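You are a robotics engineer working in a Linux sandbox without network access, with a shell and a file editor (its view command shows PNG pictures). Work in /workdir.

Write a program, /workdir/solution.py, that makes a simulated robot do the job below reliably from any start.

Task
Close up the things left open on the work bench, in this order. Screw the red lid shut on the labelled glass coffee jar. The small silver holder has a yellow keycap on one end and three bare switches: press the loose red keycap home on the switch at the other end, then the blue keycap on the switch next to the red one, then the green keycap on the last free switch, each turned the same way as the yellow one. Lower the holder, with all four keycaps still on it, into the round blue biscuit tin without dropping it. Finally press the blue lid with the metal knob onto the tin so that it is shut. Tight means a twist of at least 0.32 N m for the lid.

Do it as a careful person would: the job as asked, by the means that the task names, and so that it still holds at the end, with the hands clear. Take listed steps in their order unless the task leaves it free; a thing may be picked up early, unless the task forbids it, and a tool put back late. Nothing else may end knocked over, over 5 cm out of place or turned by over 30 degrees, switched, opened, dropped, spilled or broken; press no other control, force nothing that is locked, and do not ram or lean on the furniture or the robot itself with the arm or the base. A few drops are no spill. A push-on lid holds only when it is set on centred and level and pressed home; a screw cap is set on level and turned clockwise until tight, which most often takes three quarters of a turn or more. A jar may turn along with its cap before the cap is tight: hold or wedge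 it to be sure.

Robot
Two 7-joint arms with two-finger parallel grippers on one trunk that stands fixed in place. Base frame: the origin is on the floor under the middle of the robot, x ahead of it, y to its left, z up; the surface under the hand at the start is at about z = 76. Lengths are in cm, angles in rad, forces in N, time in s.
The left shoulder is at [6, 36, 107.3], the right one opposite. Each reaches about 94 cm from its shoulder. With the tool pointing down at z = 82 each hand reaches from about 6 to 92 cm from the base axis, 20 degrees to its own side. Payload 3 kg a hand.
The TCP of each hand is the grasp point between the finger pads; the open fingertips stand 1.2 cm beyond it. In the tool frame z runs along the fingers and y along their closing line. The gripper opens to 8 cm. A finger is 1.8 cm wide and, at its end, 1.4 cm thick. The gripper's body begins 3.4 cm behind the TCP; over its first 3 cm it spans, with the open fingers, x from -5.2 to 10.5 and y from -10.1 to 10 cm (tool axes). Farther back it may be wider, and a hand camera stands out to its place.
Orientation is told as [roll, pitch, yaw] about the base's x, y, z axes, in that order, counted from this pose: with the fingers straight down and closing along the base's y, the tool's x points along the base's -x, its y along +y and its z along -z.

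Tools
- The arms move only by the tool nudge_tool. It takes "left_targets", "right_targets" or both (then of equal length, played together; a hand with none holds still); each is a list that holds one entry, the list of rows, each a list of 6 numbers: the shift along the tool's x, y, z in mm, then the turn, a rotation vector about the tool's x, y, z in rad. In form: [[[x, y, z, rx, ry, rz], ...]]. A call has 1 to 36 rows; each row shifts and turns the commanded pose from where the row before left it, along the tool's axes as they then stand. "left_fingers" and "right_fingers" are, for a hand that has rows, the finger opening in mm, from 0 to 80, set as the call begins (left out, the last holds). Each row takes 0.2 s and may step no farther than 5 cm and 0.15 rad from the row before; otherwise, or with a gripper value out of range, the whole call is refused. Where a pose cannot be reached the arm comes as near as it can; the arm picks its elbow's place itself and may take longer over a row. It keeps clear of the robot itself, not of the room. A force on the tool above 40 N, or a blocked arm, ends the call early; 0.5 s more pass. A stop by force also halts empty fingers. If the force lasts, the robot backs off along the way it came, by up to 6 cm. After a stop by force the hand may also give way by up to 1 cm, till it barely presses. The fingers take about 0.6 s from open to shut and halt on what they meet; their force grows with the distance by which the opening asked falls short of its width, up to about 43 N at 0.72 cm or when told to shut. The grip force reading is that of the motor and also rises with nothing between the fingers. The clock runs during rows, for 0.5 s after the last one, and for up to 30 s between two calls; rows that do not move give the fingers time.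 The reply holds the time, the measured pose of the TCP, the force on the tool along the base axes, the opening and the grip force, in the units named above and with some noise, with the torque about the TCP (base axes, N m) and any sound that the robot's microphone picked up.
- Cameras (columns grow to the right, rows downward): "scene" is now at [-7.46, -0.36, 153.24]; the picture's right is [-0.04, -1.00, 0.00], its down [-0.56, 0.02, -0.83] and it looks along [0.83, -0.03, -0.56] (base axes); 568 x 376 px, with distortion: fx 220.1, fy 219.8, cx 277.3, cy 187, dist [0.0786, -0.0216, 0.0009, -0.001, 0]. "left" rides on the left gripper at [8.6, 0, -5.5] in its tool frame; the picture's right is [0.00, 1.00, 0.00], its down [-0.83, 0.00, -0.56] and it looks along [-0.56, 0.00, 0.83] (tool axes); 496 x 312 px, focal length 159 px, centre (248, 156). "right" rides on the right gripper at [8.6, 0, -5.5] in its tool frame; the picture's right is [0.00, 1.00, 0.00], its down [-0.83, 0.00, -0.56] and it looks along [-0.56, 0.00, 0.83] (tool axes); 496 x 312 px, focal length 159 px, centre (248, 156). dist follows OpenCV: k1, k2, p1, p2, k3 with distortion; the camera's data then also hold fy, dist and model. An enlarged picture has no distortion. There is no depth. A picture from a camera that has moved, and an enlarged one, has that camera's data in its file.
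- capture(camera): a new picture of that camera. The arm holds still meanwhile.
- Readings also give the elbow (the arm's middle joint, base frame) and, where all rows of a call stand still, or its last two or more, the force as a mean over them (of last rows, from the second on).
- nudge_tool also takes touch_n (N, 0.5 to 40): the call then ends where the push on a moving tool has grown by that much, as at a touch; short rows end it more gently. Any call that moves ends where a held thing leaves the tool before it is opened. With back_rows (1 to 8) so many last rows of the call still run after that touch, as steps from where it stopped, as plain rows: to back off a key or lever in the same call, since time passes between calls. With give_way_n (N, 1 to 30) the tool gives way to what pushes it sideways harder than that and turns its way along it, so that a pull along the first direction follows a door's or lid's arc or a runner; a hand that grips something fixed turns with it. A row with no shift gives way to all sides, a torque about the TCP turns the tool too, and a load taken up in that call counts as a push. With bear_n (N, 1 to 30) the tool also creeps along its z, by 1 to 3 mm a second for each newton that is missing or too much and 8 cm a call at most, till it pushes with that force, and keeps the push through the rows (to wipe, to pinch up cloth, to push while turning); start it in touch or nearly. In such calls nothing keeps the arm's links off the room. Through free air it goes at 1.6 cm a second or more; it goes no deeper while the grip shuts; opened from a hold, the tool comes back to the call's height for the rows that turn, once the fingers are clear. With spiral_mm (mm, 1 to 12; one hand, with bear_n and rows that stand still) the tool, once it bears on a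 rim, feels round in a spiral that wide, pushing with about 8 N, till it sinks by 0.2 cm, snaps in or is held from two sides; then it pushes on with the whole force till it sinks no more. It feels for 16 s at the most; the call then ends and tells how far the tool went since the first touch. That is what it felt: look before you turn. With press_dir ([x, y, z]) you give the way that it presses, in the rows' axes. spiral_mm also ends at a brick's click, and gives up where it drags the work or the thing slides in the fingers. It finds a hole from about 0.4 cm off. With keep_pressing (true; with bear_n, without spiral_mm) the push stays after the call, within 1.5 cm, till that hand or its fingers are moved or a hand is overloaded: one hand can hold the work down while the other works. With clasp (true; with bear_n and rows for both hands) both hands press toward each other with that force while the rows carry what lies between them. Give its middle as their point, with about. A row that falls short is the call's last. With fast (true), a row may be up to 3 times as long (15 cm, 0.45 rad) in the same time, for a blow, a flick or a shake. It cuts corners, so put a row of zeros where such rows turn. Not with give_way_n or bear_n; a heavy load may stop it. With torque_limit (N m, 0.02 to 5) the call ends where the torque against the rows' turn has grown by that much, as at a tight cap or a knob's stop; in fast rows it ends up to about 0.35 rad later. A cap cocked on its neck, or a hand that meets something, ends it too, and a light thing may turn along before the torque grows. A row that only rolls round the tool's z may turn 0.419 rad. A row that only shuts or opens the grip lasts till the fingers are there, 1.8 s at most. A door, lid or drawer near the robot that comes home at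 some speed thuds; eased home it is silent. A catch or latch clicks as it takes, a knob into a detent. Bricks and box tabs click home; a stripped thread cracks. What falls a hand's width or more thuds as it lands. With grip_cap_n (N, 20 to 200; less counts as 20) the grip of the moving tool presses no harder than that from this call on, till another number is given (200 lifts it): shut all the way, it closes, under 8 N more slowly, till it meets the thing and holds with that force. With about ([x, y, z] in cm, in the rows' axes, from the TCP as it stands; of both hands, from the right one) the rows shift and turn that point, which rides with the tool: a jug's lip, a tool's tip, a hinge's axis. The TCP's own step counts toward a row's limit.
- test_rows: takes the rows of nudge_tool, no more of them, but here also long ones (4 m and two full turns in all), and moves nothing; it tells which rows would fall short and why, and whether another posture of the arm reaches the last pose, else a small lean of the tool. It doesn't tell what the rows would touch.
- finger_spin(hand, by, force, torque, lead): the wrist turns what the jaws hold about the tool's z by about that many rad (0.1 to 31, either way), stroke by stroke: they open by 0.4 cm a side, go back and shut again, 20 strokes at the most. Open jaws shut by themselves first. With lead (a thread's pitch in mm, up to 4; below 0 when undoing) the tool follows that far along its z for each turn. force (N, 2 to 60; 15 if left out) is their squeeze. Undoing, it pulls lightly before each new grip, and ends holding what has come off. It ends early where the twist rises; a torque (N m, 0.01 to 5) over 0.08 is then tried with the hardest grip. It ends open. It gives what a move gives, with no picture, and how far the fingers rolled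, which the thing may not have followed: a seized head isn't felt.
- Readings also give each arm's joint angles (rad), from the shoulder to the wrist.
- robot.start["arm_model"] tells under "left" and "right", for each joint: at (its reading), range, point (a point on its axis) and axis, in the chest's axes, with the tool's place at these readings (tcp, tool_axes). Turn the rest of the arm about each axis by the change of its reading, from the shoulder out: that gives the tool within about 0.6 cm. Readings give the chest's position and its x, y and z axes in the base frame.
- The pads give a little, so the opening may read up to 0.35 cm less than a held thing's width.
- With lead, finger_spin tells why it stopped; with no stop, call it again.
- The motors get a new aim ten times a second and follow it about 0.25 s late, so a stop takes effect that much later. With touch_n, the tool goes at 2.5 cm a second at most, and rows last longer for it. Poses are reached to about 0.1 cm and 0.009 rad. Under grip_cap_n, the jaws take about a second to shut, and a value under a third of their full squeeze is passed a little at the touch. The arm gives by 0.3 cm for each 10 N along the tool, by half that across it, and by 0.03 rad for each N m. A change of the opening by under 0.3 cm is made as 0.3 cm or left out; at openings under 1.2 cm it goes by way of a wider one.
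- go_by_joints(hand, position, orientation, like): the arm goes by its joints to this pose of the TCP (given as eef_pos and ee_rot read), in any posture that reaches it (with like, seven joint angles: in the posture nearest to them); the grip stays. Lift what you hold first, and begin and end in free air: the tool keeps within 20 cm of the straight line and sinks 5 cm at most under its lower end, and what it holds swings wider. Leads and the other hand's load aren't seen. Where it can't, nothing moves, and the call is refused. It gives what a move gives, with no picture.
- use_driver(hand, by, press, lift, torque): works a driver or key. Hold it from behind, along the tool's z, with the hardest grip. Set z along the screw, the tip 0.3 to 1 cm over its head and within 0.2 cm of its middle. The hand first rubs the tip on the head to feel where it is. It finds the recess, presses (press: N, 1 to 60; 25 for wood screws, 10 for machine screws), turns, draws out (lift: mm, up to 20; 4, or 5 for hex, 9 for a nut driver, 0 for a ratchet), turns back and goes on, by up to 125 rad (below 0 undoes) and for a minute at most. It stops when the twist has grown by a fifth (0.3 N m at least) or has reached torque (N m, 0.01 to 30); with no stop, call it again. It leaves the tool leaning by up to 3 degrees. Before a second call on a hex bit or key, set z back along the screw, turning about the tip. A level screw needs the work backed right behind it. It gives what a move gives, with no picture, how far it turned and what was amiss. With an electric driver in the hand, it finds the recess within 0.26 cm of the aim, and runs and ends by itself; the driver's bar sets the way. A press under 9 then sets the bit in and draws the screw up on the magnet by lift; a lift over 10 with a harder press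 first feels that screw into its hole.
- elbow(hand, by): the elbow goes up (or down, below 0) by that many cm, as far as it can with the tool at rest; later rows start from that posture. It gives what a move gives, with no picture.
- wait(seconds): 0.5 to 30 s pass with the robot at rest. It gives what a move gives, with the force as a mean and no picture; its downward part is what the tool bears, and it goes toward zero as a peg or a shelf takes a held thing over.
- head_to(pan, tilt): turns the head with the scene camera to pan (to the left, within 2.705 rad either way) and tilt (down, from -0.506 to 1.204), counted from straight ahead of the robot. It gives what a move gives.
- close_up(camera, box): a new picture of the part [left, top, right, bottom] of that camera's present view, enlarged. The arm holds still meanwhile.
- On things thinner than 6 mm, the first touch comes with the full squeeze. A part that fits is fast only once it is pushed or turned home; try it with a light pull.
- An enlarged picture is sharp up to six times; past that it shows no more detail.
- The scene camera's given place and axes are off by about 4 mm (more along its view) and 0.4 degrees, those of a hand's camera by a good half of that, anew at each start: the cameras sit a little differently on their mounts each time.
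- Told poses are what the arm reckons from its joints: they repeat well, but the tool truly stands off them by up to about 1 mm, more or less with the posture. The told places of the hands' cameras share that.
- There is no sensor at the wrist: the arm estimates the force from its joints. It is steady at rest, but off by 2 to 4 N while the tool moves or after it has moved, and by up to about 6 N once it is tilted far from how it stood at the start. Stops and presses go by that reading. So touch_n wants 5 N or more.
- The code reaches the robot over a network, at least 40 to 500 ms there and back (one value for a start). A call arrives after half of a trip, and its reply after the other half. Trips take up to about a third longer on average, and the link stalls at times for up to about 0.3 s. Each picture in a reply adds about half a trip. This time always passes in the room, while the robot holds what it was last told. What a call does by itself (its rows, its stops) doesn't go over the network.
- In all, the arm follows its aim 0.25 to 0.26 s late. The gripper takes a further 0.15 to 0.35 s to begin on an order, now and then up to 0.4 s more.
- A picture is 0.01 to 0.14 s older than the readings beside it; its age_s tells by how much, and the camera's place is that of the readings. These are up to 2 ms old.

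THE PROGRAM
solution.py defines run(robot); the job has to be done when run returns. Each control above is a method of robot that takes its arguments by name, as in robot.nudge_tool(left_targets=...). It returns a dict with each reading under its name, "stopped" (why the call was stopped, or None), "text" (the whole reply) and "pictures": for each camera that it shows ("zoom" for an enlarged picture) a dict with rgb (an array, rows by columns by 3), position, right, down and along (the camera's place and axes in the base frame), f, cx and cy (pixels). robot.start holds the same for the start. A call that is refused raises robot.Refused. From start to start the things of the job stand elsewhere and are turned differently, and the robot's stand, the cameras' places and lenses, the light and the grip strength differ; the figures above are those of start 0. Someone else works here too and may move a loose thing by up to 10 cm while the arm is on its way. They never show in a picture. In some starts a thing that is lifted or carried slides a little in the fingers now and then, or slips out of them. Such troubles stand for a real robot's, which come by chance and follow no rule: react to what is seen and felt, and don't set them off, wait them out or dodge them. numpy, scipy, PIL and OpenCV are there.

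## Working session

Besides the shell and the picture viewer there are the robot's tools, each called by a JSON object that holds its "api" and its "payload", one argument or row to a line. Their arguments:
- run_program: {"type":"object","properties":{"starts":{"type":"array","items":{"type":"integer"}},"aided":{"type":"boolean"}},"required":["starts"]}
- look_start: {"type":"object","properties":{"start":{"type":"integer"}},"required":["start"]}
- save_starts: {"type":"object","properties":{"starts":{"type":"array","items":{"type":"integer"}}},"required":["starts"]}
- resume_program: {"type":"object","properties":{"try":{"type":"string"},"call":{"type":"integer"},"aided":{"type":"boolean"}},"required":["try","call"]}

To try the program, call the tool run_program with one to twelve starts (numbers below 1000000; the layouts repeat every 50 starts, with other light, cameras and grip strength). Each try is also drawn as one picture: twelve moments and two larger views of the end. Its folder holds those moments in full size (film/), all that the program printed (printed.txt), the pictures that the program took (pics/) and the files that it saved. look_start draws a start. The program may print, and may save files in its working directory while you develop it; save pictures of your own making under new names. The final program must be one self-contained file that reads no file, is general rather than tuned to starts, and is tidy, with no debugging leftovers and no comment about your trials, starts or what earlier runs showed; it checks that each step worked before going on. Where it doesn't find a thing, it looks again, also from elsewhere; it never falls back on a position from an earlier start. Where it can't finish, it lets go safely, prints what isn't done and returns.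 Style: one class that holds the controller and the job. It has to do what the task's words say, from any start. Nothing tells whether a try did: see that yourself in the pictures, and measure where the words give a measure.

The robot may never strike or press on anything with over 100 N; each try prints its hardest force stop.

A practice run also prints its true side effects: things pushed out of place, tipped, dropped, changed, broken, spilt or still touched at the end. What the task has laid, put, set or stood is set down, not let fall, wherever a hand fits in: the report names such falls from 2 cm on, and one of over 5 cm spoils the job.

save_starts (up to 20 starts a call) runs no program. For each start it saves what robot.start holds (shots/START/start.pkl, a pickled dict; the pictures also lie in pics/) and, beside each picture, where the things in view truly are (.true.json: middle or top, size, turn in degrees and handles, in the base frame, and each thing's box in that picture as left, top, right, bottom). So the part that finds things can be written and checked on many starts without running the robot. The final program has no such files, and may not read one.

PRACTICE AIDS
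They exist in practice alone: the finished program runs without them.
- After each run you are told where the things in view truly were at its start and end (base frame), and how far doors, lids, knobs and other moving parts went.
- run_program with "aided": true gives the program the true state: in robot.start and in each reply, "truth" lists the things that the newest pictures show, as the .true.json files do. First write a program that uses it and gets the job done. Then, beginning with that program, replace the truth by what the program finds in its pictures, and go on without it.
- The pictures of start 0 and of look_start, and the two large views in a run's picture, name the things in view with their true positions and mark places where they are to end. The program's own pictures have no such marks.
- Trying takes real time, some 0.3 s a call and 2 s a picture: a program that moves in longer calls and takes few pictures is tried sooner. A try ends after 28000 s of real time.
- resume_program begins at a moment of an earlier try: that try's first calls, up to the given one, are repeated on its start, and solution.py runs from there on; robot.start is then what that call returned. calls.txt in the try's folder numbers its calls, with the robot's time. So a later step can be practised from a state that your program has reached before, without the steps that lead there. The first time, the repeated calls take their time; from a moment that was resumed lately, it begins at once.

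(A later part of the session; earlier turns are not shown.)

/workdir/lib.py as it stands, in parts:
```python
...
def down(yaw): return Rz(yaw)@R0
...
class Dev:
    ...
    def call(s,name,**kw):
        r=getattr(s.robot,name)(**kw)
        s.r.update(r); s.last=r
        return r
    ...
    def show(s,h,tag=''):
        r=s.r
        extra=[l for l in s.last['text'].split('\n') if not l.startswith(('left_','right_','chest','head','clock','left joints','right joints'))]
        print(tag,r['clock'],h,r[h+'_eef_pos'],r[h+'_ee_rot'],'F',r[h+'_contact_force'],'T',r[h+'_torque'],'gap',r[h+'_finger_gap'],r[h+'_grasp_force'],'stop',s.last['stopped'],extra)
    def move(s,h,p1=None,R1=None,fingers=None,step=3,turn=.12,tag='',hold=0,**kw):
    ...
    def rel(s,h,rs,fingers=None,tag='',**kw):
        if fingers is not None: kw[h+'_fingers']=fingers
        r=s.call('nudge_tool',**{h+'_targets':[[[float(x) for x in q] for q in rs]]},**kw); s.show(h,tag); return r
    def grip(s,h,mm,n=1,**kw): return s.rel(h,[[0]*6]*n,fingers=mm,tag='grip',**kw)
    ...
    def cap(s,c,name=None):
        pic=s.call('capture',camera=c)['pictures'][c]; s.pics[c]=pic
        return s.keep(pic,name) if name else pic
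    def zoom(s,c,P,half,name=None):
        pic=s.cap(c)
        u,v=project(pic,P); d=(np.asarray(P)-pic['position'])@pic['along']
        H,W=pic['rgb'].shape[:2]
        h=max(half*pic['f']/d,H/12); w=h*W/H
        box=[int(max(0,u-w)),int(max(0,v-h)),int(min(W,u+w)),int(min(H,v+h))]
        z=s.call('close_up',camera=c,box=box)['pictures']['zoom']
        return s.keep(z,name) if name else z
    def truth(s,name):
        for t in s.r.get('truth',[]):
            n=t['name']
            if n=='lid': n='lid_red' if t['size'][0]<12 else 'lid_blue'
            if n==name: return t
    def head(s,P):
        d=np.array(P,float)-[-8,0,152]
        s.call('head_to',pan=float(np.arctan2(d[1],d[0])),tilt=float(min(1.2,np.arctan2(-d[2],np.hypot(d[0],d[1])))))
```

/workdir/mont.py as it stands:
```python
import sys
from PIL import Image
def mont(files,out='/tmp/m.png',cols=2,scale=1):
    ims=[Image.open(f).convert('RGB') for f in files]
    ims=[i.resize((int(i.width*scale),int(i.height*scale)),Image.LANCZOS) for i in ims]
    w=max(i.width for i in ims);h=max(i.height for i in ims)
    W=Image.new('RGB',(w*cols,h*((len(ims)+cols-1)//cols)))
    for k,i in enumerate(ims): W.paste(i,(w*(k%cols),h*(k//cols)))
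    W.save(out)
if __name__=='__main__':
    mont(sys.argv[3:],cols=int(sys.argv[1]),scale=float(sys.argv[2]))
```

View /tmp/m.png

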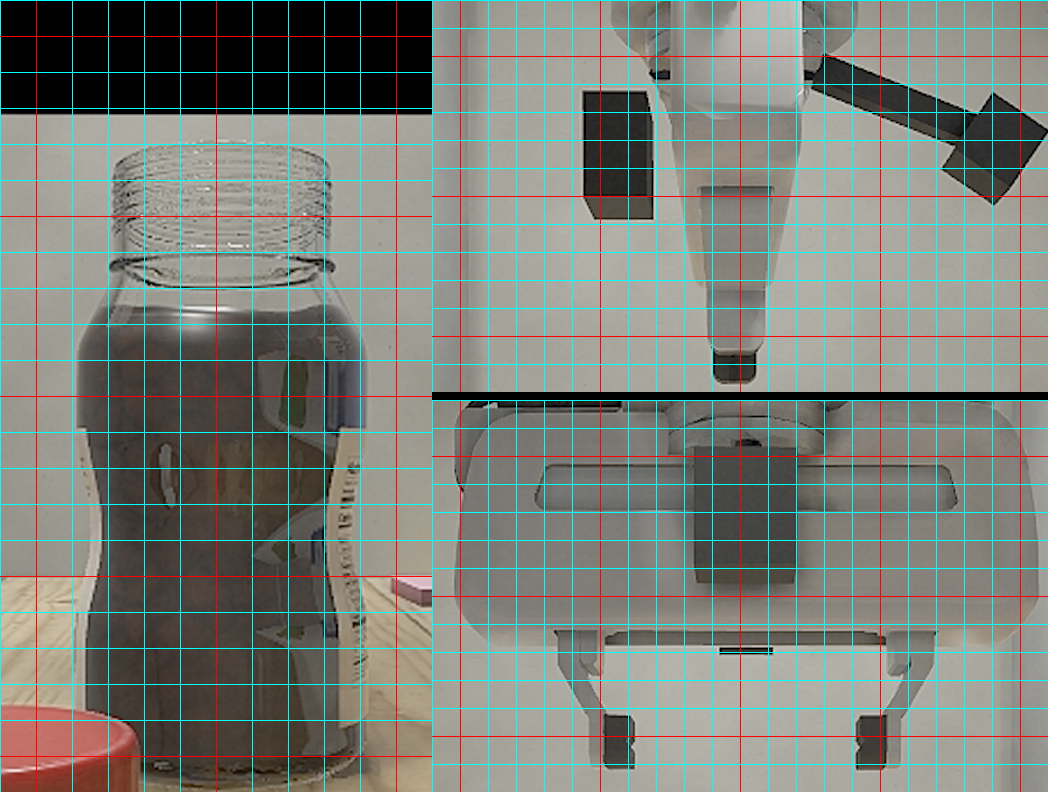

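```bash
cd /workdir; cat > solution.py <<'E'
import sys; sys.path.insert(0,'/workdir')
from lib import *
def run(robot):
    d=Dev(robot)
    jar=np.array([53.9,33.1]); lid=np.array([49,24.])
    def st():
        d.cap('left')
        for t in d.r['truth']:
            if t['name']=='coffee jar' or (t['name']=='lid' and t.get('size',[0])[0]<12): print('    ',t)
    yaw=1.1
    d.move('left',[*lid,100],down(yaw))
    d.cap('left','a0')
    d.move('left',[*lid,82],down(yaw))
    d.move('left',[*lid,77.9],down(yaw),step=1,touch_n=8)
    d.grip('left',0)
    st()
    d.move('left',[*lid,98],down(yaw))
    st(); d.cap('left','a1')
    d.move('left',[*jar,98],down(yaw))
    d.move('left',[*jar,95.5],down(yaw))
    d.cap('left','a2'); st()
    d.move('left',[*jar,90],down(yaw),step=.25,touch_n=6)
    st()
    d.rel('left',[[0]*6]*5,bear_n=10); st()
    for i in range(10):
        r=d.rel('left',[[0,0,0,0,0,.1]]*5,bear_n=20,torque_limit=.5,keep_pressing=True); st()
        if r['stopped']: break
    d.cap('left','a3')
E
```

```text
(no output)
```

{"api": "run_program", "payload": {
  "starts": [0],
  "aided": true
}}

```text
start 0: the program ran to its end; ended at 36 s after 38 calls; force stops 0; side effects: coffee jar/cap is still touched; picture: runs/005_start0/film.png
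truly, at the start (base frame, cm): coffee jar middle [53.9, 33.1, 84.1], turned 173.0 degrees; keycap holder middle [71.3, 8.0, 77.0], turned -10.0 degrees; biscuit tin middle [70.0, -17.0, 80.2], turned -90.0 degrees; lid middle [49.0, 24.0, 77.3], turned -90.0 degrees; lid middle [50.5, -6.0, 77.7], turned -90.0 degrees; blue keycap middle [61.0, 20.0, 76.5], turned 0.0 degrees; spare direction pad middle [58.1, -47.1, 80.3], slid to -0.0 (shut 0.0, open 0.2); spare blue thumb stick middle [57.2, -49.0, 81.1], turned to 0.0 degrees (shut 0.0, open 22.0); green keycap middle [69.0, 0.0, 76.5], turned 0.0 degrees; spare back bumper middle [60.5, -48.0, 79.8], slid to -0.0 (shut 0.0, open 0.1); red keycap middle [69.0, 20.0, 76.5], turned 0.0 degrees; game controller middle [55.9, -52.0, 78.2], turned -90.0 degrees; spare orange thumb stick middle [57.2, -54.7, 81.1], turned to 0.0 degrees (shut 0.0, open 22.0); test button middle [75.0, 36.2, 78.1], slid to -0.0 (shut 0.0, open 0.2); cell tester middle [75.0, 34.0, 77.8], turned -90.0 degrees; yellow keycap middle [75.1, 7.3, 78.5], turned -10.0 degrees
truly, at the end (base frame, cm): coffee jar middle [54.2, 32.9, 84.1], turned 156.0 degrees; keycap holder middle [71.3, 8.0, 77.0], turned -10.0 degrees; biscuit tin middle [70.0, -17.0, 80.2], turned -90.0 degrees; lid middle [54.2, 32.9, 91.4], turned -17.0 degrees; blue keycap middle [61.0, 20.0, 76.5], turned 0.0 degrees; red keycap middle [69.0, 20.0, 76.5], turned 0.0 degrees; test button middle [75.0, 36.2, 78.1], slid to -0.0 (shut 0.0, open 0.2); cell tester middle [75.0, 34.0, 77.8], turned -90.0 degrees; charger switch middle [77.0, 46.6, 78.9], turned to 10.0 degrees (shut 10.0, open -10.0); lid middle [50.5, -6.0, 77.7], turned -90.0 degrees; yellow keycap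 middle [75.1, 7.3, 78.5], turned -10.0 degrees; cell charger middle [82.0, 50.0, 78.1], turned -90.0 degrees; spare direction pad middle [58.1, -47.1, 80.3], slid to -0.0 (shut 0.0, open 0.2); spare blue thumb stick middle [57.2, -49.0, 81.1], turned to 0.0 degrees (shut 0.0, open 22.0); green keycap middle [69.0, 0.0, 76.5], turned 0.0 degrees; spare back bumper middle [60.5, -48.0, 79.8], slid to -0.0 (shut 0.0, open 0.1)
truly, parts that move: spare direction pad slides from 0 (shut) to 2 (open) mm: -0 at the start, -0 to -0 on the way, -0 at the end; spare blue thumb stick turns from 0 (shut) to 22 (open) degrees: 0 at the start, 0 to 0 on the way, 0 at the end; spare back bumper slides from 0 (shut) to 1 (open) mm: -0 at the start, -0 to -0 on the way, -0 at the end; spare orange thumb stick turns from 0 (shut) to 22 (open) degrees: 0 at the start, 0 to 0 on the way, 0 at the end; test button slides from 0 (shut) to 2 (open) mm: -0 at the start, -0 to -0 on the way, -0 at the end; charger switch turns from 10 (shut) to -10 (open) degrees: 10 at the start, 10 to 10 on the way, 10 at the end
7.0, 'tilt': 0, 'foot_top_z': [76.0, 92.3]}
     {'name': 'lid', 'centre': [54.2, 33.1, 91.6], 'size': [6.6, 6.5, 2.6], 'yaw': 155.0, 'tilt': 0, 'foot_top_z': [90.2, 92.9]}
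 25.6 left [54.14, 33.16, 92.16] [0.005, 0.0, -1.401] F [0.8, 3.8, 21.3] T [-0.38, 0.94, -0.05] gap 6.38 43.1 stop None []
     {'name': 'coffee jar', 'centre': [54.2, 33.2, 84.2], 'size': [8.0, 8.0, 16.3], 'yaw': 166.0, 'tilt': 0, 'foot_top_z': [76.0, 92.3]}
     {'name': 'lid', 'centre': [54.2, 33.1, 91.5], 'size': [6.6, 6.5, 2.6], 'yaw': 126.0, 'tilt': 0, 'foot_top_z': [90.2, 92.9]}
 27.2 left [54.17, 33.18, 92.13] [0.005, 0.0, -1.899] F [1.6, 3.4, 19.7] T [-0.26, 0.4, -0.19] gap 6.38 42.7 stop None []
     {'name': 'coffee jar', 'centre': [54.2, 33.1, 84.2], 'size': [8.0, 8.0, 16.3], 'yaw': 165.0, 'tilt': 0, 'foot_top_z': [76.0, 92.3]}
     {'name': 'lid', 'centre': [54.2, 33.1, 91.5], 'size': [6.6, 6.5, 2.6], 'yaw': 98.0, 'tilt': 0, 'foot_top_z': [90.2, 92.8]}
 29.3 left [54.21, 33.14, 92.1] [0.003, 0.005, -2.4] F [4.4, 2.9, 17.9] T [0.24, 0.6, -0.19] gap 6.38 41.9 stop None []
     {'name': 'coffee jar', 'centre': [54.3, 33.1, 84.2], 'size': [8.0, 8.0, 16.3], 'yaw': 165.0, 'tilt': 0, 'foot_top_z': [76.0, 92.3]}
     {'name': 'lid', 'centre': [54.2, 33.1, 91.5], 'size': [6.6, 6.5, 2.6], 'yaw': 69.0, 'tilt': 0, 'foot_top_z': [90.1, 92.8]}
 31.0 left [54.23, 33.11, 92.08] [0.002, 0.007, -2.901] F [2.5, 1.1, 20.3] T [-0.28, 0.63, -0.04] gap 6.38 42.6 stop None []
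     {'name': 'coffee jar', 'centre': [54.3, 33.1, 84.2], 'size': [8.0, 8.0, 16.3], 'yaw': 164.0, 'tilt': 0, 'foot_top_z': [76.0, 92.3]}
     {'name': 'lid', 'centre': [54.2, 33.1, 91.4], 'size': [6.6, 6.5, 2.6], 'yaw': 40.0, 'tilt': 0, 'foot_top_z': [90.1, 92.8]}
 32.6 left [54.25, 33.11, 92.04] [-0.002, 0.005, 2.88] F [2.6, 1.7, 20.4] T [-0.62, 0.53, -0.11] gap 6.38 42.7 stop None []
     {'name': 'coffee jar', 'centre': [54.3, 33.1, 84.2], 'size': [8.0, 8.0, 16.3], 'yaw': 164.0, 'tilt': 0, 'foot_top_z': [76.0, 92.3]}
     {'name': 'lid', 'centre': [54.2, 33.1, 91.4], 'size': [6.6, 6.5, 2.6], 'yaw': 11.0, 'tilt': 0, 'foot_top_z': [90.1, 92.7]}
 35.5 left [54.17, 32.91, 91.96] [0.0, 0.0, 2.384] F [-2.0, -2.0, 21.3] T [-0.14, 0.62, 0.08] gap 6.38 42.4 stop None []
     {'name': 'coffee jar', 'centre': [54.2, 32.9, 84.2], 'size': [8.0, 8.0, 16.3], 'yaw': 156.0, 'tilt': 0, 'foot_top_z': [76.0, 92.3]}
     {'name': 'lid', 'centre': [54.2, 32.9, 91.4], 'size': [6.6, 6.5, 2.6], 'yaw': -17.0, 'tilt': 0, 'foot_top_z': [90.1, 92.7]}
```

```bash
cd /workdir/runs/005_start0; sed -e "s/'size'.*'yaw'/yaw/" -e "s/'name': //" printed.txt | head -36;  python3 /workdir/mont.py 2 1.2 a0.png a1.png a2.png a3.png
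```

```text
 2.6 left [49.01, 24.02, 100.0] [-0.002, -0.005, 1.101] F [1.7, 1.2, 1.6] T [-0.1, 0.45, -0.08] gap 8.0 0.0 stop None []
 4.6 left [48.89, 23.9, 81.99] [0.002, 0.005, 1.098] F [1.4, 0.4, -0.7] T [0.19, 0.26, -0.14] gap 8.0 0.0 stop None []
 6.8 left [48.94, 23.99, 77.94] [0.003, -0.002, 1.098] F [1.2, 0.9, 0.9] T [0.06, 0.29, -0.01] gap 8.0 0.0 stop None []
grip 8.5 left [48.94, 24.04, 77.93] [0.003, -0.002, 1.098] F [1.1, 0.9, 0.8] T [0.04, 0.21, -0.05] gap 6.38 43.0 stop None []
     {'coffee jar', 'centre': [53.9, 33.1, 84.1], yaw: 173.0, 'tilt': 0, 'foot_top_z': [76.0, 92.3]}
     {'lid', 'centre': [49.0, 24.0, 77.3], yaw: -90.0, 'tilt': 0, 'foot_top_z': [76.0, 78.6]}
 10.6 left [48.96, 24.06, 98.03] [-0.001, 0.007, 1.1] F [0.2, 1.3, -0.9] T [-0.11, 0.14, -0.03] gap 6.38 43.2 stop None []
     {'coffee jar', 'centre': [53.9, 33.1, 84.1], yaw: 173.0, 'tilt': 0, 'foot_top_z': [76.0, 92.3]}
     {'lid', 'centre': [49.0, 24.0, 97.4], yaw: -90.0, 'tilt': 1, 'foot_top_z': [96.1, 98.8]}
 12.1 left [53.92, 33.05, 98.03] [0.002, -0.002, 1.103] F [1.1, -0.2, -0.4] T [0.1, 0.0, 0.05] gap 6.38 42.8 stop None []
 12.8 left [53.92, 33.13, 95.57] [-0.007, -0.005, 1.103] F [-0.5, 1.2, 0.7] T [-0.14, 0.11, -0.02] gap 6.38 43.6 stop None []
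     {'coffee jar', 'centre': [53.9, 33.1, 84.1], yaw: 173.0, 'tilt': 0, 'foot_top_z': [76.0, 92.3]}
     {'lid', 'centre': [54.0, 33.1, 94.9], yaw: -90.0, 'tilt': 1, 'foot_top_z': [93.6, 96.3]}
 15.2 left [53.95, 33.13, 94.2] [0.0, -0.002, 1.101] F [-0.6, 1.0, 0.8] T [0.05, -0.02, 0.09] gap 6.38 43.1 stop stopped in row 8 (left hand): the force on the tool changed by as much as was asked; the commanded pose now lies on the row's line, as far along as the tool got ["stopped in row 8 (left hand): the force on the tool changed by as much as was asked; the commanded pose now lies on the row's line, as far along as the tool got"]
     {'coffee jar', 'centre': [53.9, 33.1, 84.1], yaw: 173.0, 'tilt': 0, 'foot_top_z': [76.0, 92.3]}
     {'lid', 'centre': [54.0, 33.1, 93.6], yaw: -90.0, 'tilt': 0, 'foot_top_z': [92.3, 94.9]}
 16.9 left [54.0, 33.12, 94.17] [0.003, 0.002, 1.101] F [-2.4, 1.1, 9.3] T [-0.07, 0.2, 0.1] gap 6.38 43.4 stop None []
     {'coffee jar', 'centre': [53.9, 33.1, 84.1], yaw: 174.0, 'tilt': 0, 'foot_top_z': [76.0, 92.3]}
     {'lid', 'centre': [54.1, 33.1, 93.6], yaw: -90.0, 'tilt': 0, 'foot_top_z': [92.3, 94.9]}
 18.6 left [53.94, 33.07, 92.24] [0.005, 0.0, 0.597] F [-4.0, 0.1, 17.0] T [0.17, 0.25, 0.17] gap 6.38 42.9 stop None []
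     {'coffee jar', 'centre': [54.0, 33.1, 84.2], yaw: 173.0, 'tilt': 0, 'foot_top_z': [76.0, 92.3]}
     {'lid', 'centre': [54.0, 33.1, 91.7], yaw: -119.0, 'tilt': 0, 'foot_top_z': [90.3, 93.0]}
 20.2 left [53.96, 33.11, 92.22] [0.003, -0.002, 0.101] F [-4.9, 0.1, 19.3] T [0.01, 0.45, -0.1] gap 6.38 42.6 stop None []
     {'coffee jar', 'centre': [54.0, 33.1, 84.2], yaw: 172.0, 'tilt': 0, 'foot_top_z': [76.0, 92.3]}
     {'lid', 'centre': [54.1, 33.1, 91.6], yaw: -147.0, 'tilt': 0, 'foot_top_z': [90.3, 92.9]}
 22.3 left [53.96, 33.15, 92.18] [0.0, -0.005, -0.4] F [-5.7, 0.6, 22.9] T [0.1, 0.46, -0.13] gap 6.38 42.9 stop None []
     {'coffee jar', 'centre': [54.0, 33.1, 84.2], yaw: 171.0, 'tilt': 0, 'foot_top_z': [76.0, 92.3]}
     {'lid', 'centre': [54.1, 33.1, 91.6], yaw: -176.0, 'tilt': 0, 'foot_top_z': [90.3, 92.9]}
 23.9 left [54.13, 33.2, 92.18] [0.005, -0.005, -0.901] F [-0.7, 2.7, 19.0] T [-0.31, 0.58, 0.0] gap 6.38 42.6 stop None []
     {'coffee jar', 'centre': [54.2, 33.2, 84.2], yaw: 167.0, 'tilt': 0, 'foot_top_z': [76.0, 92.3]}
     {'lid', 'centre': [54.2, 33.1, 91.6], yaw: 155.0, 'tilt': 0, 'foot_top_z': [90.2, 92.9]}
 25.6 left [54.14, 33.16, 92.16] [0.005, 0.0, -1.401] F [0.8, 3.8, 21.3] T [-0.38, 0.94, -0.05] gap 6.38 43.1 stop None []
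     {'coffee jar', 'centre': [54.2, 33.2, 84.2], yaw: 166.0, 'tilt': 0, 'foot_top_z': [76.0, 92.3]}
     {'lid', 'centre': [54.2, 33.1, 91.5], yaw: 126.0, 'tilt': 0, 'foot_top_z': [90.2, 92.9]}
 27.2 left [54.17, 33.18, 92.13] [0.005, 0.0, -1.899] F [1.6, 3.4, 19.7] T [-0.26, 0.4, -0.19] gap 6.38 42.7 stop None []
     {'coffee jar', 'centre': [54.2, 33.1, 84.2], yaw: 165.0, 'tilt': 0, 'foot_top_z': [76.0, 92.3]}
```

View /tmp/m.png

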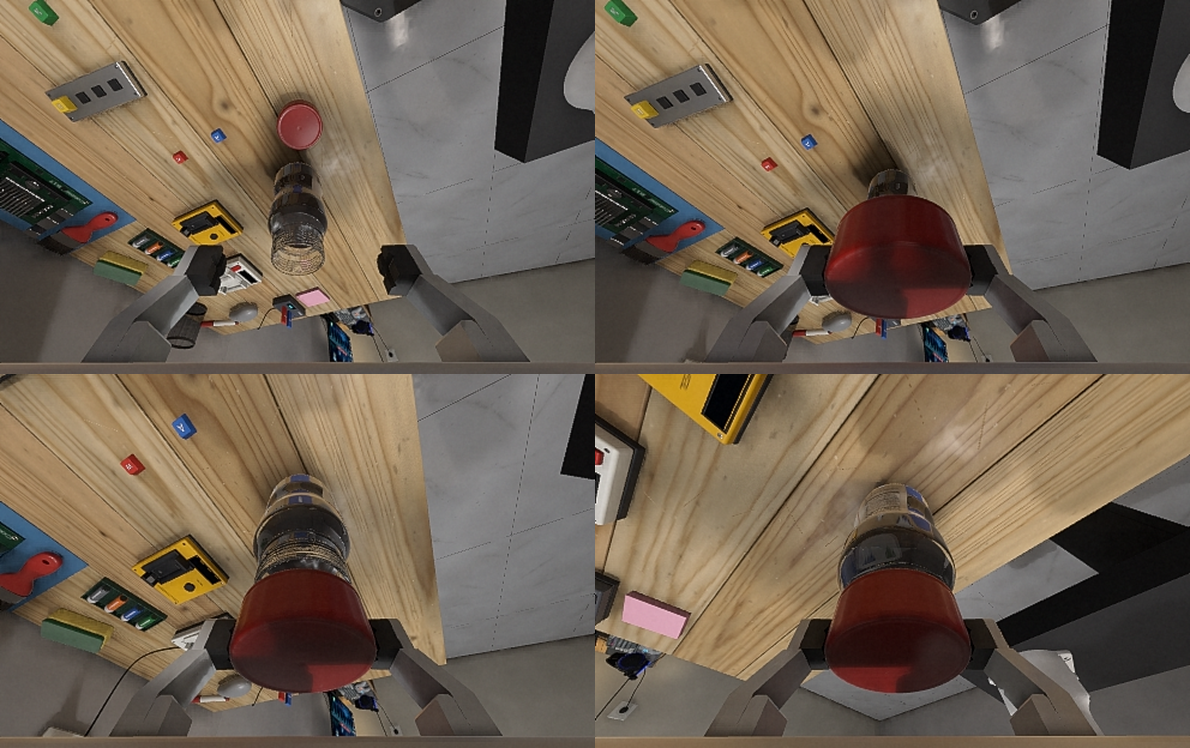

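```bash
cd /workdir; python3 - <<'E'
import re
s=open('lib.py').read()
s=s.replace("""'stop',s.last['stopped'],extra)""","""'stop',(s.last['stopped'] or '')[:110],[e[:200] for e in extra if e!=s.last['stopped']])""")
s+='''    def tr(s,*names):
        for n in names:
            t=s.truth(n)
            print('      ',n,t and (t['centre'],t.get('yaw'),t.get('tilt'),t.get('foot_top_z')))
'''
open('lib.py','w').write(s)
E
cat > solution.py <<'E'
import sys; sys.path.insert(0,'/workdir')
from lib import *
def run(robot):
    d=Dev(robot)
    d.call('wait',seconds=.5)
    def st():
        d.cap('left'); d.tr('coffee jar','lid_red')
    d.grip('left',80)
    d.rel('left',[[0,0,0,0,0,-.4]]*10); st()
    d.grip('left',0); st()
    d.rel('left',[[0]*6]*5,bear_n=28,keep_pressing=True); st()
    for i in range(12):
        r=d.rel('left',[[0,0,0,0,0,.05]]*6,bear_n=28,torque_limit=.7,keep_pressing=True); st()
        if r['stopped']: break
    for i in range(3):
        d.call('wait',seconds=1); d.show('left')
    d.grip('left',80)
    d.rel('left',[[0,0,-20,0,0,0]]*3); st()
E
```

```text
(no output)
```

{"api": "resume_program", "payload": {
  "try": "005_start0",
  "call": 38,
  "aided": true
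}}

```text
start 0: the program ran to its end; ended at 74 s after 38 calls; force stops 0; side effects: none; picture: runs/006_start0/film.png
truly, at the start (base frame, cm): coffee jar middle [53.9, 33.1, 84.1], turned 173.0 degrees; keycap holder middle [71.3, 8.0, 77.0], turned -10.0 degrees; biscuit tin middle [70.0, -17.0, 80.2], turned -90.0 degrees; lid middle [49.0, 24.0, 77.3], turned -90.0 degrees; lid middle [50.5, -6.0, 77.7], turned -90.0 degrees; blue keycap middle [61.0, 20.0, 76.5], turned 0.0 degrees; spare direction pad middle [58.1, -47.1, 80.3], slid to -0.0 (shut 0.0, open 0.2); spare blue thumb stick middle [57.2, -49.0, 81.1], turned to 0.0 degrees (shut 0.0, open 22.0); green keycap middle [69.0, 0.0, 76.5], turned 0.0 degrees; spare back bumper middle [60.5, -48.0, 79.8], slid to -0.0 (shut 0.0, open 0.1); red keycap middle [69.0, 20.0, 76.5], turned 0.0 degrees; game controller middle [55.9, -52.0, 78.2], turned -90.0 degrees; spare orange thumb stick middle [57.2, -54.7, 81.1], turned to 0.0 degrees (shut 0.0, open 22.0); test button middle [75.0, 36.2, 78.1], slid to -0.0 (shut 0.0, open 0.2); cell tester middle [75.0, 34.0, 77.8], turned -90.0 degrees; yellow keycap middle [75.1, 7.3, 78.5], turned -10.0 degrees
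truly, at the end (base frame, cm): coffee jar middle [54.2, 33.1, 84.1], turned -39.0 degrees; keycap holder middle [71.3, 8.0, 77.0], turned -10.0 degrees; biscuit tin middle [70.0, -17.0, 80.2], turned -90.0 degrees; lid middle [54.2, 33.1, 91.4], turned 136.0 degrees; blue keycap middle [61.0, 20.0, 76.5], turned 0.0 degrees; test button middle [75.0, 36.2, 78.1], slid to -0.0 (shut 0.0, open 0.2); red keycap middle [69.0, 20.0, 76.5], turned 0.0 degrees; cell tester middle [75.0, 34.0, 77.8], turned -90.0 degrees; charger switch middle [77.0, 46.6, 78.9], turned to 10.0 degrees (shut 10.0, open -10.0); lid middle [50.5, -6.0, 77.7], turned -90.0 degrees; spare direction pad middle [58.1, -47.1, 80.3], slid to -0.0 (shut 0.0, open 0.2); cell charger middle [82.0, 50.0, 78.1], turned -90.0 degrees; yellow keycap middle [75.1, 7.3, 78.5], turned -10.0 degrees; spare blue thumb stick middle [57.2, -49.0, 81.1], turned to 0.0 degrees (shut 0.0, open 22.0); green keycap middle [69.0, 0.0, 76.5], turned 0.0 degrees; spare back bumper middle [60.5, -48.0, 79.8], slid to -0.0 (shut 0.0, open 0.1)
truly, parts that move: spare direction pad slides from 0 (shut) to 2 (open) mm: -0 at the start, -0 to -0 on the way, -0 at the end; spare blue thumb stick turns from 0 (shut) to 22 (open) degrees: 0 at the start, 0 to 0 on the way, 0 at the end; spare back bumper slides from 0 (shut) to 1 (open) mm: -0 at the start, -0 to -0 on the way, -0 at the end; spare orange thumb stick turns from 0 (shut) to 22 (open) degrees: 0 at the start, 0 to 0 on the way, 0 at the end; test button slides from 0 (shut) to 2 (open) mm: -0 at the start, -0 to -0 on the way, -0 at the end; charger switch turns from 10 (shut) to -10 (open) degrees: 10 at the start, 10 to 10 on the way, 10 at the end; tester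 bay spring slides from 0 (shut) to 3 (open) mm: -0 at the start, -0 to -0 on the way, -0 at the end
32.8, 84.1], 81.0, 0, [76.0, 92.3])
       lid_red ([54.4, 32.8, 91.4], -103.0, 0, [90.1, 92.7])
 54.9 left [54.26, 33.09, 91.22] [0.009, 0.0, -1.686] F [2.3, 1.6, 26.3] T [-0.23, 0.34, 0.18] gap 6.41 42.7 stop  []
       coffee jar ([54.3, 32.9, 84.1], 64.0, 0, [76.0, 92.3])
       lid_red ([54.3, 32.9, 91.4], -120.0, 0, [90.1, 92.7])
 57.1 left [54.25, 33.07, 91.21] [0.011, 0.002, -1.986] F [0.2, -1.1, 30.1] T [-0.23, 0.42, 0.34] gap 6.38 42.4 stop  []
       coffee jar ([54.2, 32.9, 84.1], 47.0, 0, [76.0, 92.3])
       lid_red ([54.2, 32.9, 91.4], -138.0, 0, [90.1, 92.7])
 59.1 left [54.28, 33.06, 91.2] [0.009, 0.005, -2.286] F [-1.5, 0.0, 29.9] T [-0.17, 0.3, 0.33] gap 6.38 41.8 stop  []
       coffee jar ([54.2, 32.9, 84.1], 30.0, 0, [76.0, 92.3])
       lid_red ([54.2, 32.9, 91.4], -155.0, 0, [90.0, 92.7])
 60.9 left [54.31, 33.09, 91.2] [0.007, 0.007, -2.587] F [0.3, -0.2, 29.1] T [0.13, 0.15, 0.37] gap 6.38 42.0 stop  []
       coffee jar ([54.2, 33.0, 84.1], 12.0, 0, [76.0, 92.3])
       lid_red ([54.2, 32.9, 91.4], -172.0, 0, [90.1, 92.7])
 62.8 left [54.31, 33.0, 91.21] [0.003, 0.009, -2.882] F [1.3, -1.7, 27.6] T [-0.35, 0.29, 0.26] gap 6.38 41.7 stop  []
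       coffee jar ([54.2, 32.9, 84.1], -5.0, 0, [76.0, 92.3])
       lid_red ([54.2, 32.9, 91.4], 171.0, 0, [90.0, 92.7])
 64.7 left [54.32, 33.02, 91.2] [0.0, 0.011, 3.1] F [2.5, -0.4, 28.3] T [-0.48, 0.21, 0.22] gap 6.38 41.3 stop  []
       coffee jar ([54.2, 33.0, 84.1], -22.0, 0, [76.0, 92.3])
       lid_red ([54.2, 33.0, 91.4], 153.0, 0, [90.0, 92.7])
 66.5 left [54.31, 33.05, 91.2] [-0.002, 0.009, 2.796] F [-0.3, -0.9, 26.3] T [-0.39, 0.27, 0.37] gap 6.38 41.7 stop  []
       coffee jar ([54.2, 33.1, 84.1], -39.0, 0, [76.0, 92.3])
       lid_red ([54.2, 33.1, 91.4], 136.0, 0, [90.0, 92.7])
 68.2 left [54.3, 33.05, 91.2] [-0.004, 0.009, 2.794] F [1.9, 0.9, 28.2] T [-0.13, 0.28, 0.25] gap 6.38 41.9 stop  []
 69.8 left [54.3, 33.05, 91.2] [-0.004, 0.009, 2.792] F [1.9, 0.9, 28.5] T [-0.13, 0.29, 0.23] gap 6.38 41.1 stop  []
 71.3 left [54.3, 33.05, 91.2] [-0.004, 0.009, 2.791] F [1.8, 0.9, 28.5] T [-0.14, 0.29, 0.17] gap 6.38 41.2 stop  []
grip 72.5 left [53.98, 33.07, 90.07] [0.0, 0.0, 2.791] F [0.5, 0.6, -1.0] T [-0.06, 0.2, -0.05] gap 7.97 0.2 stop  []
 73.7 left [53.97, 33.08, 96.14] [0.0, 0.002, 2.791] F [0.5, 0.9, 0.4] T [0.06, 0.21, -0.01] gap 7.97 0.1 stop  []
       coffee jar ([54.2, 33.1, 84.1], -39.0, 0, [76.0, 92.3])
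       lid_red ([54.2, 33.1, 91.4], 136.0, 0, [90.1, 92.7])
```

```bash
cd /workdir/runs/006_start0; head -30 printed.txt
```

```text
grip 37.7 left [53.93, 33.1, 91.26] [-0.005, -0.002, 2.381] F [0.9, 1.6, -0.7] T [-0.13, 0.17, 0.0] gap 7.97 0.1 stop  []
 40.3 left [53.91, 33.15, 91.3] [0.002, -0.004, 0.104] F [1.2, 1.3, -0.4] T [-0.08, 0.22, -0.18] gap 7.97 0.1 stop  []
       coffee jar ([54.1, 32.9, 84.1], 156.0, 0, [76.0, 92.3])
       lid_red ([54.1, 32.9, 91.4], -17.0, 0, [90.1, 92.7])
grip 41.9 left [53.92, 33.11, 91.31] [0.005, -0.003, 0.098] F [0.7, 0.7, -0.4] T [-0.05, 0.18, -0.06] gap 6.41 42.9 stop  []
       coffee jar ([54.1, 33.0, 84.2], 156.0, 1, [76.0, 92.4])
       lid_red ([54.1, 33.1, 91.4], -17.0, 1, [90.1, 92.7])
 43.5 left [54.06, 33.03, 91.27] [0.009, -0.009, 0.099] F [-5.6, -0.5, 28.1] T [-0.02, 0.21, -0.07] gap 6.41 42.3 stop  []
       coffee jar ([54.2, 33.0, 84.2], 156.0, 0, [76.0, 92.4])
       lid_red ([54.3, 33.0, 91.4], -17.0, 0, [90.0, 92.7])
 45.4 left [54.38, 33.32, 91.23] [0.016, -0.017, -0.192] F [3.0, 6.7, 26.5] T [0.08, 0.1, 0.27] gap 6.41 43.2 stop  []
       coffee jar ([54.6, 33.3, 84.2], 140.0, 0, [76.0, 92.3])
       lid_red ([54.6, 33.3, 91.4], -34.0, 0, [90.1, 92.7])
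 47.2 left [54.37, 33.08, 91.25] [0.01, -0.016, -0.487] F [4.0, -0.2, 28.3] T [-0.03, 0.21, 0.38] gap 6.41 42.3 stop  []
       coffee jar ([54.6, 33.0, 84.1], 131.0, 0, [76.0, 92.3])
       lid_red ([54.6, 33.0, 91.4], -51.0, 0, [90.1, 92.7])
 49.1 left [54.36, 33.09, 91.24] [0.009, -0.011, -0.789] F [1.3, -1.2, 27.3] T [0.15, 0.09, 0.23] gap 6.41 41.9 stop  []
       coffee jar ([54.5, 32.9, 84.1], 115.0, 0, [76.0, 92.3])
       lid_red ([54.5, 32.9, 91.4], -68.0, 0, [90.1, 92.7])
 51.0 left [54.28, 33.09, 91.23] [0.009, -0.007, -1.087] F [0.2, 0.0, 27.7] T [-0.08, 0.27, 0.28] gap 6.41 42.6 stop  []
       coffee jar ([54.4, 32.9, 84.1], 98.0, 0, [76.0, 92.3])
       lid_red ([54.4, 32.9, 91.4], -86.0, 0, [90.1, 92.7])
 53.0 left [54.29, 33.04, 91.22] [0.009, -0.003, -1.389] F [-0.4, -2.6, 30.4] T [-0.09, 0.4, 0.09] gap 6.41 42.6 stop  []
       coffee jar ([54.4, 32.8, 84.1], 81.0, 0, [76.0, 92.3])
       lid_red ([54.4, 32.8, 91.4], -103.0, 0, [90.1, 92.7])
 54.9 left [54.26, 33.09, 91.22] [0.009, 0.0, -1.686] F [2.3, 1.6, 26.3] T [-0.23, 0.34, 0.18] gap 6.41 42.7 stop  []
       coffee jar ([54.3, 32.9, 84.1], 64.0, 0, [76.0, 92.3])
       lid_red ([54.3, 32.9, 91.4], -120.0, 0, [90.1, 92.7])
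 57.1 left [54.25, 33.07, 91.21] [0.011, 0.002, -1.986] F [0.2, -1.1, 30.1] T [-0.23, 0.42, 0.34] gap 6.38 42.4 stop  []
       coffee jar ([54.2, 32.9, 84.1], 47.0, 0, [76.0, 92.3])
```

```bash
cd /workdir; cat > kin.py <<'E'
from lib import *
from scipy.optimize import least_squares
st=pickle.load(open('/workdir/shots/0/start.pkl','rb'))
CH=np.array(st['chest position'])
def fk(h,q):
    m=st['arm_model'][h]
    R=np.eye(3);t=np.zeros(3);pts=[];axs=[]
    for a,p,q0,qi in zip(m['axis'],m['point'],m['at'],q):
        a=np.array(a)/np.linalg.norm(a);p=np.array(p)
        pts.append(R@p+t+CH);axs.append(R@a)
        Ri=Rot.from_rotvec(a*(qi-q0)).as_matrix()
        t=R@(p-Ri@p)+t;R=R@Ri
    return R@np.array(m['tcp'])+t+CH,R@np.array(m['tool_axes']).T,np.array(pts),np.array(axs)
def ik(h,p,R,q0):
    rg=np.array(st['arm_model'][h]['range'])
    def f(q):
        P,Q,_,_=fk(h,q)
        return np.r_[P-p,20*Rot.from_matrix(R.T@Q).as_rotvec(),.02*(q-q0)]
    s=least_squares(f,np.clip(q0,rg[:,0]+.11,rg[:,1]-.11),bounds=(rg[:,0]+.1,rg[:,1]-.1))
    return s.x,np.linalg.norm(s.fun[:6])
def side(yaw,pitch,up=True):
    z=np.array([np.cos(yaw)*np.cos(pitch),np.sin(yaw)*np.cos(pitch),-np.sin(pitch)])
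    x=np.array([0,0,1.])-z*z[2];x/=np.linalg.norm(x)
    if not up:x=-x
    return np.array([x,np.cross(z,x),z]).T
E
python3 - <<'E'
from kin import *
rng=np.random.default_rng(0)
rg=np.array(st['arm_model']['right']['range'])
for p,yaw in [([49,24,82.3],35),([49,24,82.3],60),([49,24,82.3],10),([49,36,82.3],55)]:
    R=side(np.radians(yaw),np.radians(3))
    print(p,yaw)
    out=[]
    for k in range(30):
        q,e=ik('right',np.array(p),R,rng.uniform(rg[:,0],rg[:,1]))
        if e<.1 and q[1]>-.5:
            P,Q,pts,ax=fk('right',q); out.append((q,pts[3],pts[4],ax[5]))
    for o in sorted(out,key=lambda o:-o[2][2])[:6]: print('  ',o[0].round(2),'elbow',o[1].round(0),'wrist',o[2].round(1),o[3].round(2))
E
```

```text
[49, 24, 82.3] 35
   [ 0.77  0.87  0.28  1.83 -2.76  1.16 -0.37] elbow [ 25. -14. 122.] wrist [34.2  9.8 91.6] [ 0.52 -0.77 -0.36]
   [ 0.77  0.87  0.28  1.83 -2.76  1.16 -0.37] elbow [ 25. -14. 122.] wrist [34.2  9.8 91.6] [ 0.52 -0.77 -0.36]
   [ 0.77  0.87  0.28  1.83 -2.76  1.16 -0.37] elbow [ 25. -14. 122.] wrist [34.2  9.8 91.6] [ 0.52 -0.77 -0.36]
   [ 0.77  0.87  0.28  1.83 -2.76  1.16 -0.37] elbow [ 25. -14. 122.] wrist [34.2  9.8 91.6] [ 0.52 -0.77 -0.36]
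   [ 0.77  0.87  0.28  1.83 -2.76  1.16 -0.37] elbow [ 25. -14. 122.] wrist [34.2  9.8 91.6] [ 0.52 -0.77 -0.36]
   [ 0.77  0.87  0.28  1.83 -2.76  1.16 -0.37] elbow [ 25. -14. 122.] wrist [34.2  9.8 91.6] [ 0.52 -0.77 -0.36]
[49, 24, 82.3] 60
   [ 0.24  1.05  0.71  1.8   2.76  0.91 -0.41] elbow [ 34. -24. 118.] wrist [41.9  4.7 91.4] [ 0.78 -0.48 -0.4 ]
   [ 0.24  1.05  0.71  1.8   2.76  0.91 -0.41] elbow [ 34. -24. 118.] wrist [41.9  4.7 91.4] [ 0.78 -0.48 -0.4 ]
   [ 0.24  1.05  0.71  1.8   2.76  0.91 -0.41] elbow [ 34. -24. 118.] wrist [41.9  4.7 91.4] [ 0.78 -0.48 -0.4 ]
   [ 0.24  1.05  0.71  1.8   2.76  0.91 -0.41] elbow [ 34. -24. 118.] wrist [41.9  4.7 91.4] [ 0.78 -0.48 -0.4 ]
   [ 0.24  1.05  0.71  1.8   2.76  0.91 -0.41] elbow [ 34. -24. 118.] wrist [41.9  4.7 91.4] [ 0.78 -0.48 -0.4 ]
   [ 0.13  1.14  0.83  1.79  2.72  0.86 -0.53] elbow [ 36. -26. 115.] wrist [42.7  4.2 91. ] [ 0.74 -0.46 -0.5 ]
[49, 24, 82.3] 10
   [ 1.68  1.1  -0.67  1.62 -1.66  0.83 -0.37] elbow [  8.  -5. 116.] wrist [29.6 17.3 91.6] [ 0.14 -0.92 -0.36]
   [ 1.57  1.04 -0.52  1.62 -1.77  0.93 -0.39] elbow [ 10.  -5. 117.] wrist [29.6 17.2 91.5] [ 0.14 -0.92 -0.38]
   [ 1.92  1.36 -1.03  1.63 -1.31  0.53 -0.4 ] elbow [  2.  -4. 110.] wrist [29.7 17.1 91.5] [ 0.14 -0.91 -0.39]
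   [ 1.39  0.97 -0.3   1.63 -1.91  1.06 -0.42] elbow [ 14.  -6. 119.] wrist [29.7 16.9 91.4] [ 0.14 -0.9  -0.41]
   [ 1.3   0.95 -0.18  1.64 -1.97  1.13 -0.44] elbow [ 16.  -7. 119.] wrist [29.7 16.8 91.3] [ 0.13 -0.89 -0.43]
   [ 1.27  0.95 -0.15  1.64 -1.99  1.14 -0.45] elbow [ 16.  -7. 119.] wrist [29.7 16.7 91.3] [ 0.13 -0.89 -0.43]
[49, 36, 82.3] 55
   [ 1.55  1.26 -0.69  1.29 -2.76  0.67  0.39] elbow [ 12.  -4. 111.] wrist [34.7 21.3 91.5] [ 0.77 -0.51  0.38]
   [ 1.55  1.26 -0.69  1.29 -2.76  0.67  0.39] elbow [ 12.  -4. 111.] wrist [34.7 21.3 91.5] [ 0.77 -0.51  0.38]
   [ 0.27  1.6   1.16  1.29  2.76  0.67 -0.96] elbow [ 34. -20. 103.] wrist [43.2 15.2 88.4] [ 0.44 -0.36 -0.82]
   [ 0.27  1.6   1.16  1.29  2.76  0.67 -0.96] elbow [ 34. -20. 103.] wrist [43.2 15.2 88.4] [ 0.44 -0.36 -0.82]
   [ 0.27  1.6   1.16  1.29  2.76  0.67 -0.96] elbow [ 34. -20. 103.] wrist [43.2 15.2 88.4] [ 0.44 -0.36 -0.82]
   [ 0.27  1.6   1.16  1.29  2.76  0.67 -0.96] elbow [ 34. -20. 103.] wrist [43.2 15.2 88.4] [ 0.44 -0.36 -0.82]
```

```bash
cd /workdir; cat > solution.py <<'E'
import sys; sys.path.insert(0,'/workdir')
from kin import *
def eul(R): return [float(x) for x in Rot.from_matrix(R@R0.T).as_euler('xyz')]
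def run(robot):
    d=Dev(robot)
    d.call('wait',seconds=.5)
    def st():
        d.cap('right'); d.tr('coffee jar','lid_red')
    d.grip('left',80)
    d.rel('left',[[0,0,-20,0,0,0]]*5)
    yaw=np.radians(35)
    d.move('left',R1=down(1.5))
    d.move('left',R1=down(yaw))
    jar=np.array([54.15,32.9,82.3])
    R=side(yaw,np.radians(3)); a=R[:,2]
    p=jar-a*14+[0,0,15]
    q,e=ik('right',p,R,np.array([1.3,0.95,-0.18,1.64,-2.2,1.14,-0.45]));print(q,e)
    try:
        r=d.call('go_by_joints',hand='right',position=[float(x) for x in p],orientation=eul(R),like=[float(x) for x in q])
    except robot.Refused as e: print('refused',e); return
    d.show('right'); print(d.r['right_joint angles'])
    d.head(jar); d.cap('scene','s0')
    d.move('right',jar-a*14,R,step=1.5,touch_n=10); print(d.r['right_joint angles'])
    d.cap('right','r0')
    d.move('right',jar-a*5,R,step=1.5,touch_n=10); print(d.r['right_joint angles'])
    st()
    d.move('right',jar-a*1.0,R,step=.5,touch_n=8); print(d.r['right_joint angles'])
    d.cap('right','r1')
    st()
    d.grip('right',0); st()
    d.zoom('scene',jar,20,'s1')
    d.move('left',[54.15,32.9,92.2],step=1,touch_n=10); print(d.r['left_joint angles'])
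    d.zoom('scene',jar,20,'s2')
    d.grip('left',0); st()
    for i in range(8):
        r=d.rel('left',[[0,0,0,0,0,.025]]*4,torque_limit=.7); d.show('right'); st()
        if r['stopped']: break
        if abs(r['left_torque'][2])>.8: break
E
```

```text
(no output)
```

{"api": "resume_program", "payload": {
  "try": "005_start0",
  "call": 38,
  "aided": true
}}

```text
start 0: the program ran to its end; ended at 79 s after 40 calls; force stops 0; side effects: coffee jar is still touched; picture: runs/007_start0/film.png
truly, at the start (base frame, cm): coffee jar middle [53.9, 33.1, 84.1], turned 173.0 degrees; keycap holder middle [71.3, 8.0, 77.0], turned -10.0 degrees; biscuit tin middle [70.0, -17.0, 80.2], turned -90.0 degrees; lid middle [49.0, 24.0, 77.3], turned -90.0 degrees; lid middle [50.5, -6.0, 77.7], turned -90.0 degrees; blue keycap middle [61.0, 20.0, 76.5], turned 0.0 degrees; spare direction pad middle [58.1, -47.1, 80.3], slid to -0.0 (shut 0.0, open 0.2); spare blue thumb stick middle [57.2, -49.0, 81.1], turned to 0.0 degrees (shut 0.0, open 22.0); green keycap middle [69.0, 0.0, 76.5], turned 0.0 degrees; spare back bumper middle [60.5, -48.0, 79.8], slid to -0.0 (shut 0.0, open 0.1); red keycap middle [69.0, 20.0, 76.5], turned 0.0 degrees; game controller middle [55.9, -52.0, 78.2], turned -90.0 degrees; spare orange thumb stick middle [57.2, -54.7, 81.1], turned to 0.0 degrees (shut 0.0, open 22.0); test button middle [75.0, 36.2, 78.1], slid to -0.0 (shut 0.0, open 0.2); cell tester middle [75.0, 34.0, 77.8], turned -90.0 degrees; yellow keycap middle [75.1, 7.3, 78.5], turned -10.0 degrees
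truly, at the end (base frame, cm): coffee jar middle [54.1, 32.9, 84.1], turned 156.0 degrees; keycap holder middle [71.3, 8.0, 77.0], turned -10.0 degrees; biscuit tin middle [70.0, -17.0, 80.2], turned -90.0 degrees; lid middle [54.1, 32.9, 91.4], turned -17.0 degrees; blue keycap middle [61.0, 20.0, 76.5], turned 0.0 degrees; red keycap middle [69.0, 20.0, 76.5], turned 0.0 degrees; cell tester middle [75.0, 34.0, 77.8], turned -90.0 degrees; test button middle [75.0, 36.2, 78.1], slid to -0.0 (shut 0.0, open 0.2); charger switch middle [77.0, 46.6, 78.9], turned to 10.0 degrees (shut 10.0, open -10.0); yellow keycap middle [75.1, 7.3, 78.5], turned -10.0 degrees; cell charger middle [82.0, 50.0, 78.1], turned -90.0 degrees; rechargeable cell middle [90.9, 36.8, 76.9], turned 7.0 degrees; rechargeable cell middle [90.5, 39.7, 76.9], turned 7.0 degrees; cell tray middle [91.0, 35.5, 76.5], turned -83.0 degrees; rechargeable cell middle [91.6, 31.0, 76.9], turned 7.0 degrees; lid middle [50.5, -6.0, 77.7], turned -90.0 degrees
truly, parts that move: spare direction pad slides from 0 (shut) to 2 (open) mm: -0 at the start, -0 to -0 on the way, -0 at the end; spare blue thumb stick turns from 0 (shut) to 22 (open) degrees: 0 at the start, 0 to 0 on the way, 0 at the end; spare back bumper slides from 0 (shut) to 1 (open) mm: -0 at the start, -0 to -0 on the way, -0 at the end; spare orange thumb stick turns from 0 (shut) to 22 (open) degrees: 0 at the start, 0 to 0 on the way, 0 at the end; test button slides from 0 (shut) to 2 (open) mm: -0 at the start, -0 to -0 on the way, -0 at the end; charger switch turns from 10 (shut) to -10 (open) degrees: 10 at the start, 10 to 10 on the way, 10 at the end
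96.94] [0.004, -0.019, 1.653] F [0.0, 1.3, -1.0] T [-0.06, 0.03, -0.09] gap 0.0 33.0 stop  []
 70.5 right [53.33, 32.35, 82.34] [-0.023, 1.52, -2.55] F [-1.5, -2.0, 0.1] T [0.11, 0.07, 0.17] gap 7.37 43.1 stop  []
       coffee jar ([54.1, 32.9, 84.1], 156.0, 0, [76.0, 92.3])
       lid_red ([54.1, 32.9, 91.4], -17.0, 0, [90.1, 92.7])
 72.0 left [53.17, 31.36, 97.04] [0.004, -0.019, 1.646] F [-0.3, 1.0, -1.7] T [-0.09, 0.04, -0.11] gap 0.0 33.5 stop  []
 72.0 right [53.34, 32.35, 82.34] [-0.023, 1.52, -2.55] F [-1.4, -2.6, 0.3] T [0.06, 0.07, 0.11] gap 7.37 43.2 stop  []
       coffee jar ([54.1, 32.9, 84.1], 156.0, 0, [76.0, 92.3])
       lid_red ([54.1, 32.9, 91.4], -17.0, 0, [90.1, 92.7])
 73.4 left [52.89, 30.96, 97.04] [0.0, -0.032, 1.626] F [0.6, 1.8, -1.2] T [-0.27, 0.11, -0.15] gap 0.0 33.4 stop  []
 73.4 right [53.34, 32.35, 82.34] [-0.023, 1.52, -2.55] F [-1.8, -2.0, 0.1] T [0.08, 0.09, 0.15] gap 7.37 43.0 stop  []
       coffee jar ([54.1, 32.9, 84.1], 156.0, 0, [76.0, 92.3])
       lid_red ([54.1, 32.9, 91.4], -17.0, 0, [90.1, 92.7])
 74.9 left [52.6, 30.52, 97.15] [0.004, -0.038, 1.618] F [0.0, 1.0, -1.3] T [-0.18, 0.14, 0.05] gap 0.0 33.2 stop  []
 74.9 right [53.34, 32.35, 82.34] [-0.023, 1.52, -2.55] F [-1.7, -2.9, 0.4] T [0.06, 0.06, 0.1] gap 7.37 43.3 stop  []
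       coffee jar ([54.1, 32.9, 84.1], 156.0, 0, [76.0, 92.3])
       lid_red ([54.1, 32.9, 91.4], -17.0, 0, [90.1, 92.7])
 76.3 left [52.43, 30.1, 97.2] [0.003, -0.039, 1.6] F [0.4, 1.4, -0.3] T [-0.12, 0.14, -0.03] gap 0.0 33.3 stop  []
 76.3 right [53.34, 32.35, 82.34] [-0.023, 1.52, -2.55] F [-1.4, -2.3, 0.5] T [0.08, 0.07, 0.1] gap 7.37 42.5 stop  []
       coffee jar ([54.1, 32.9, 84.1], 156.0, 0, [76.0, 92.3])
       lid_red ([54.1, 32.9, 91.4], -17.0, 0, [90.1, 92.7])
 77.8 left [52.17, 29.7, 97.2] [0.007, -0.049, 1.587] F [2.4, 0.6, 0.2] T [0.13, 0.37, 0.07] gap 0.0 33.4 stop  []
 77.8 right [53.34, 32.35, 82.34] [-0.023, 1.52, -2.55] F [-1.5, -2.4, 0.3] T [0.07, 0.12, 0.15] gap 7.37 42.9 stop  []
       coffee jar ([54.1, 32.9, 84.1], 156.0, 0, [76.0, 92.3])
       lid_red ([54.1, 32.9, 91.4], -17.0, 0, [90.1, 92.7])
 79.2 left [51.87, 29.26, 97.3] [0.013, -0.056, 1.578] F [2.6, 1.5, -0.3] T [-0.09, 0.38, -0.1] gap 0.0 33.5 stop  []
 79.2 right [53.33, 32.35, 82.34] [-0.021, 1.52, -2.548] F [-1.5, -3.0, 0.4] T [0.07, 0.11, 0.16] gap 7.37 42.8 stop  []
       coffee jar ([54.1, 32.9, 84.1], 156.0, 0, [76.0, 92.3])
       lid_red ([54.1, 32.9, 91.4], -17.0, 0, [90.1, 92.7])
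```

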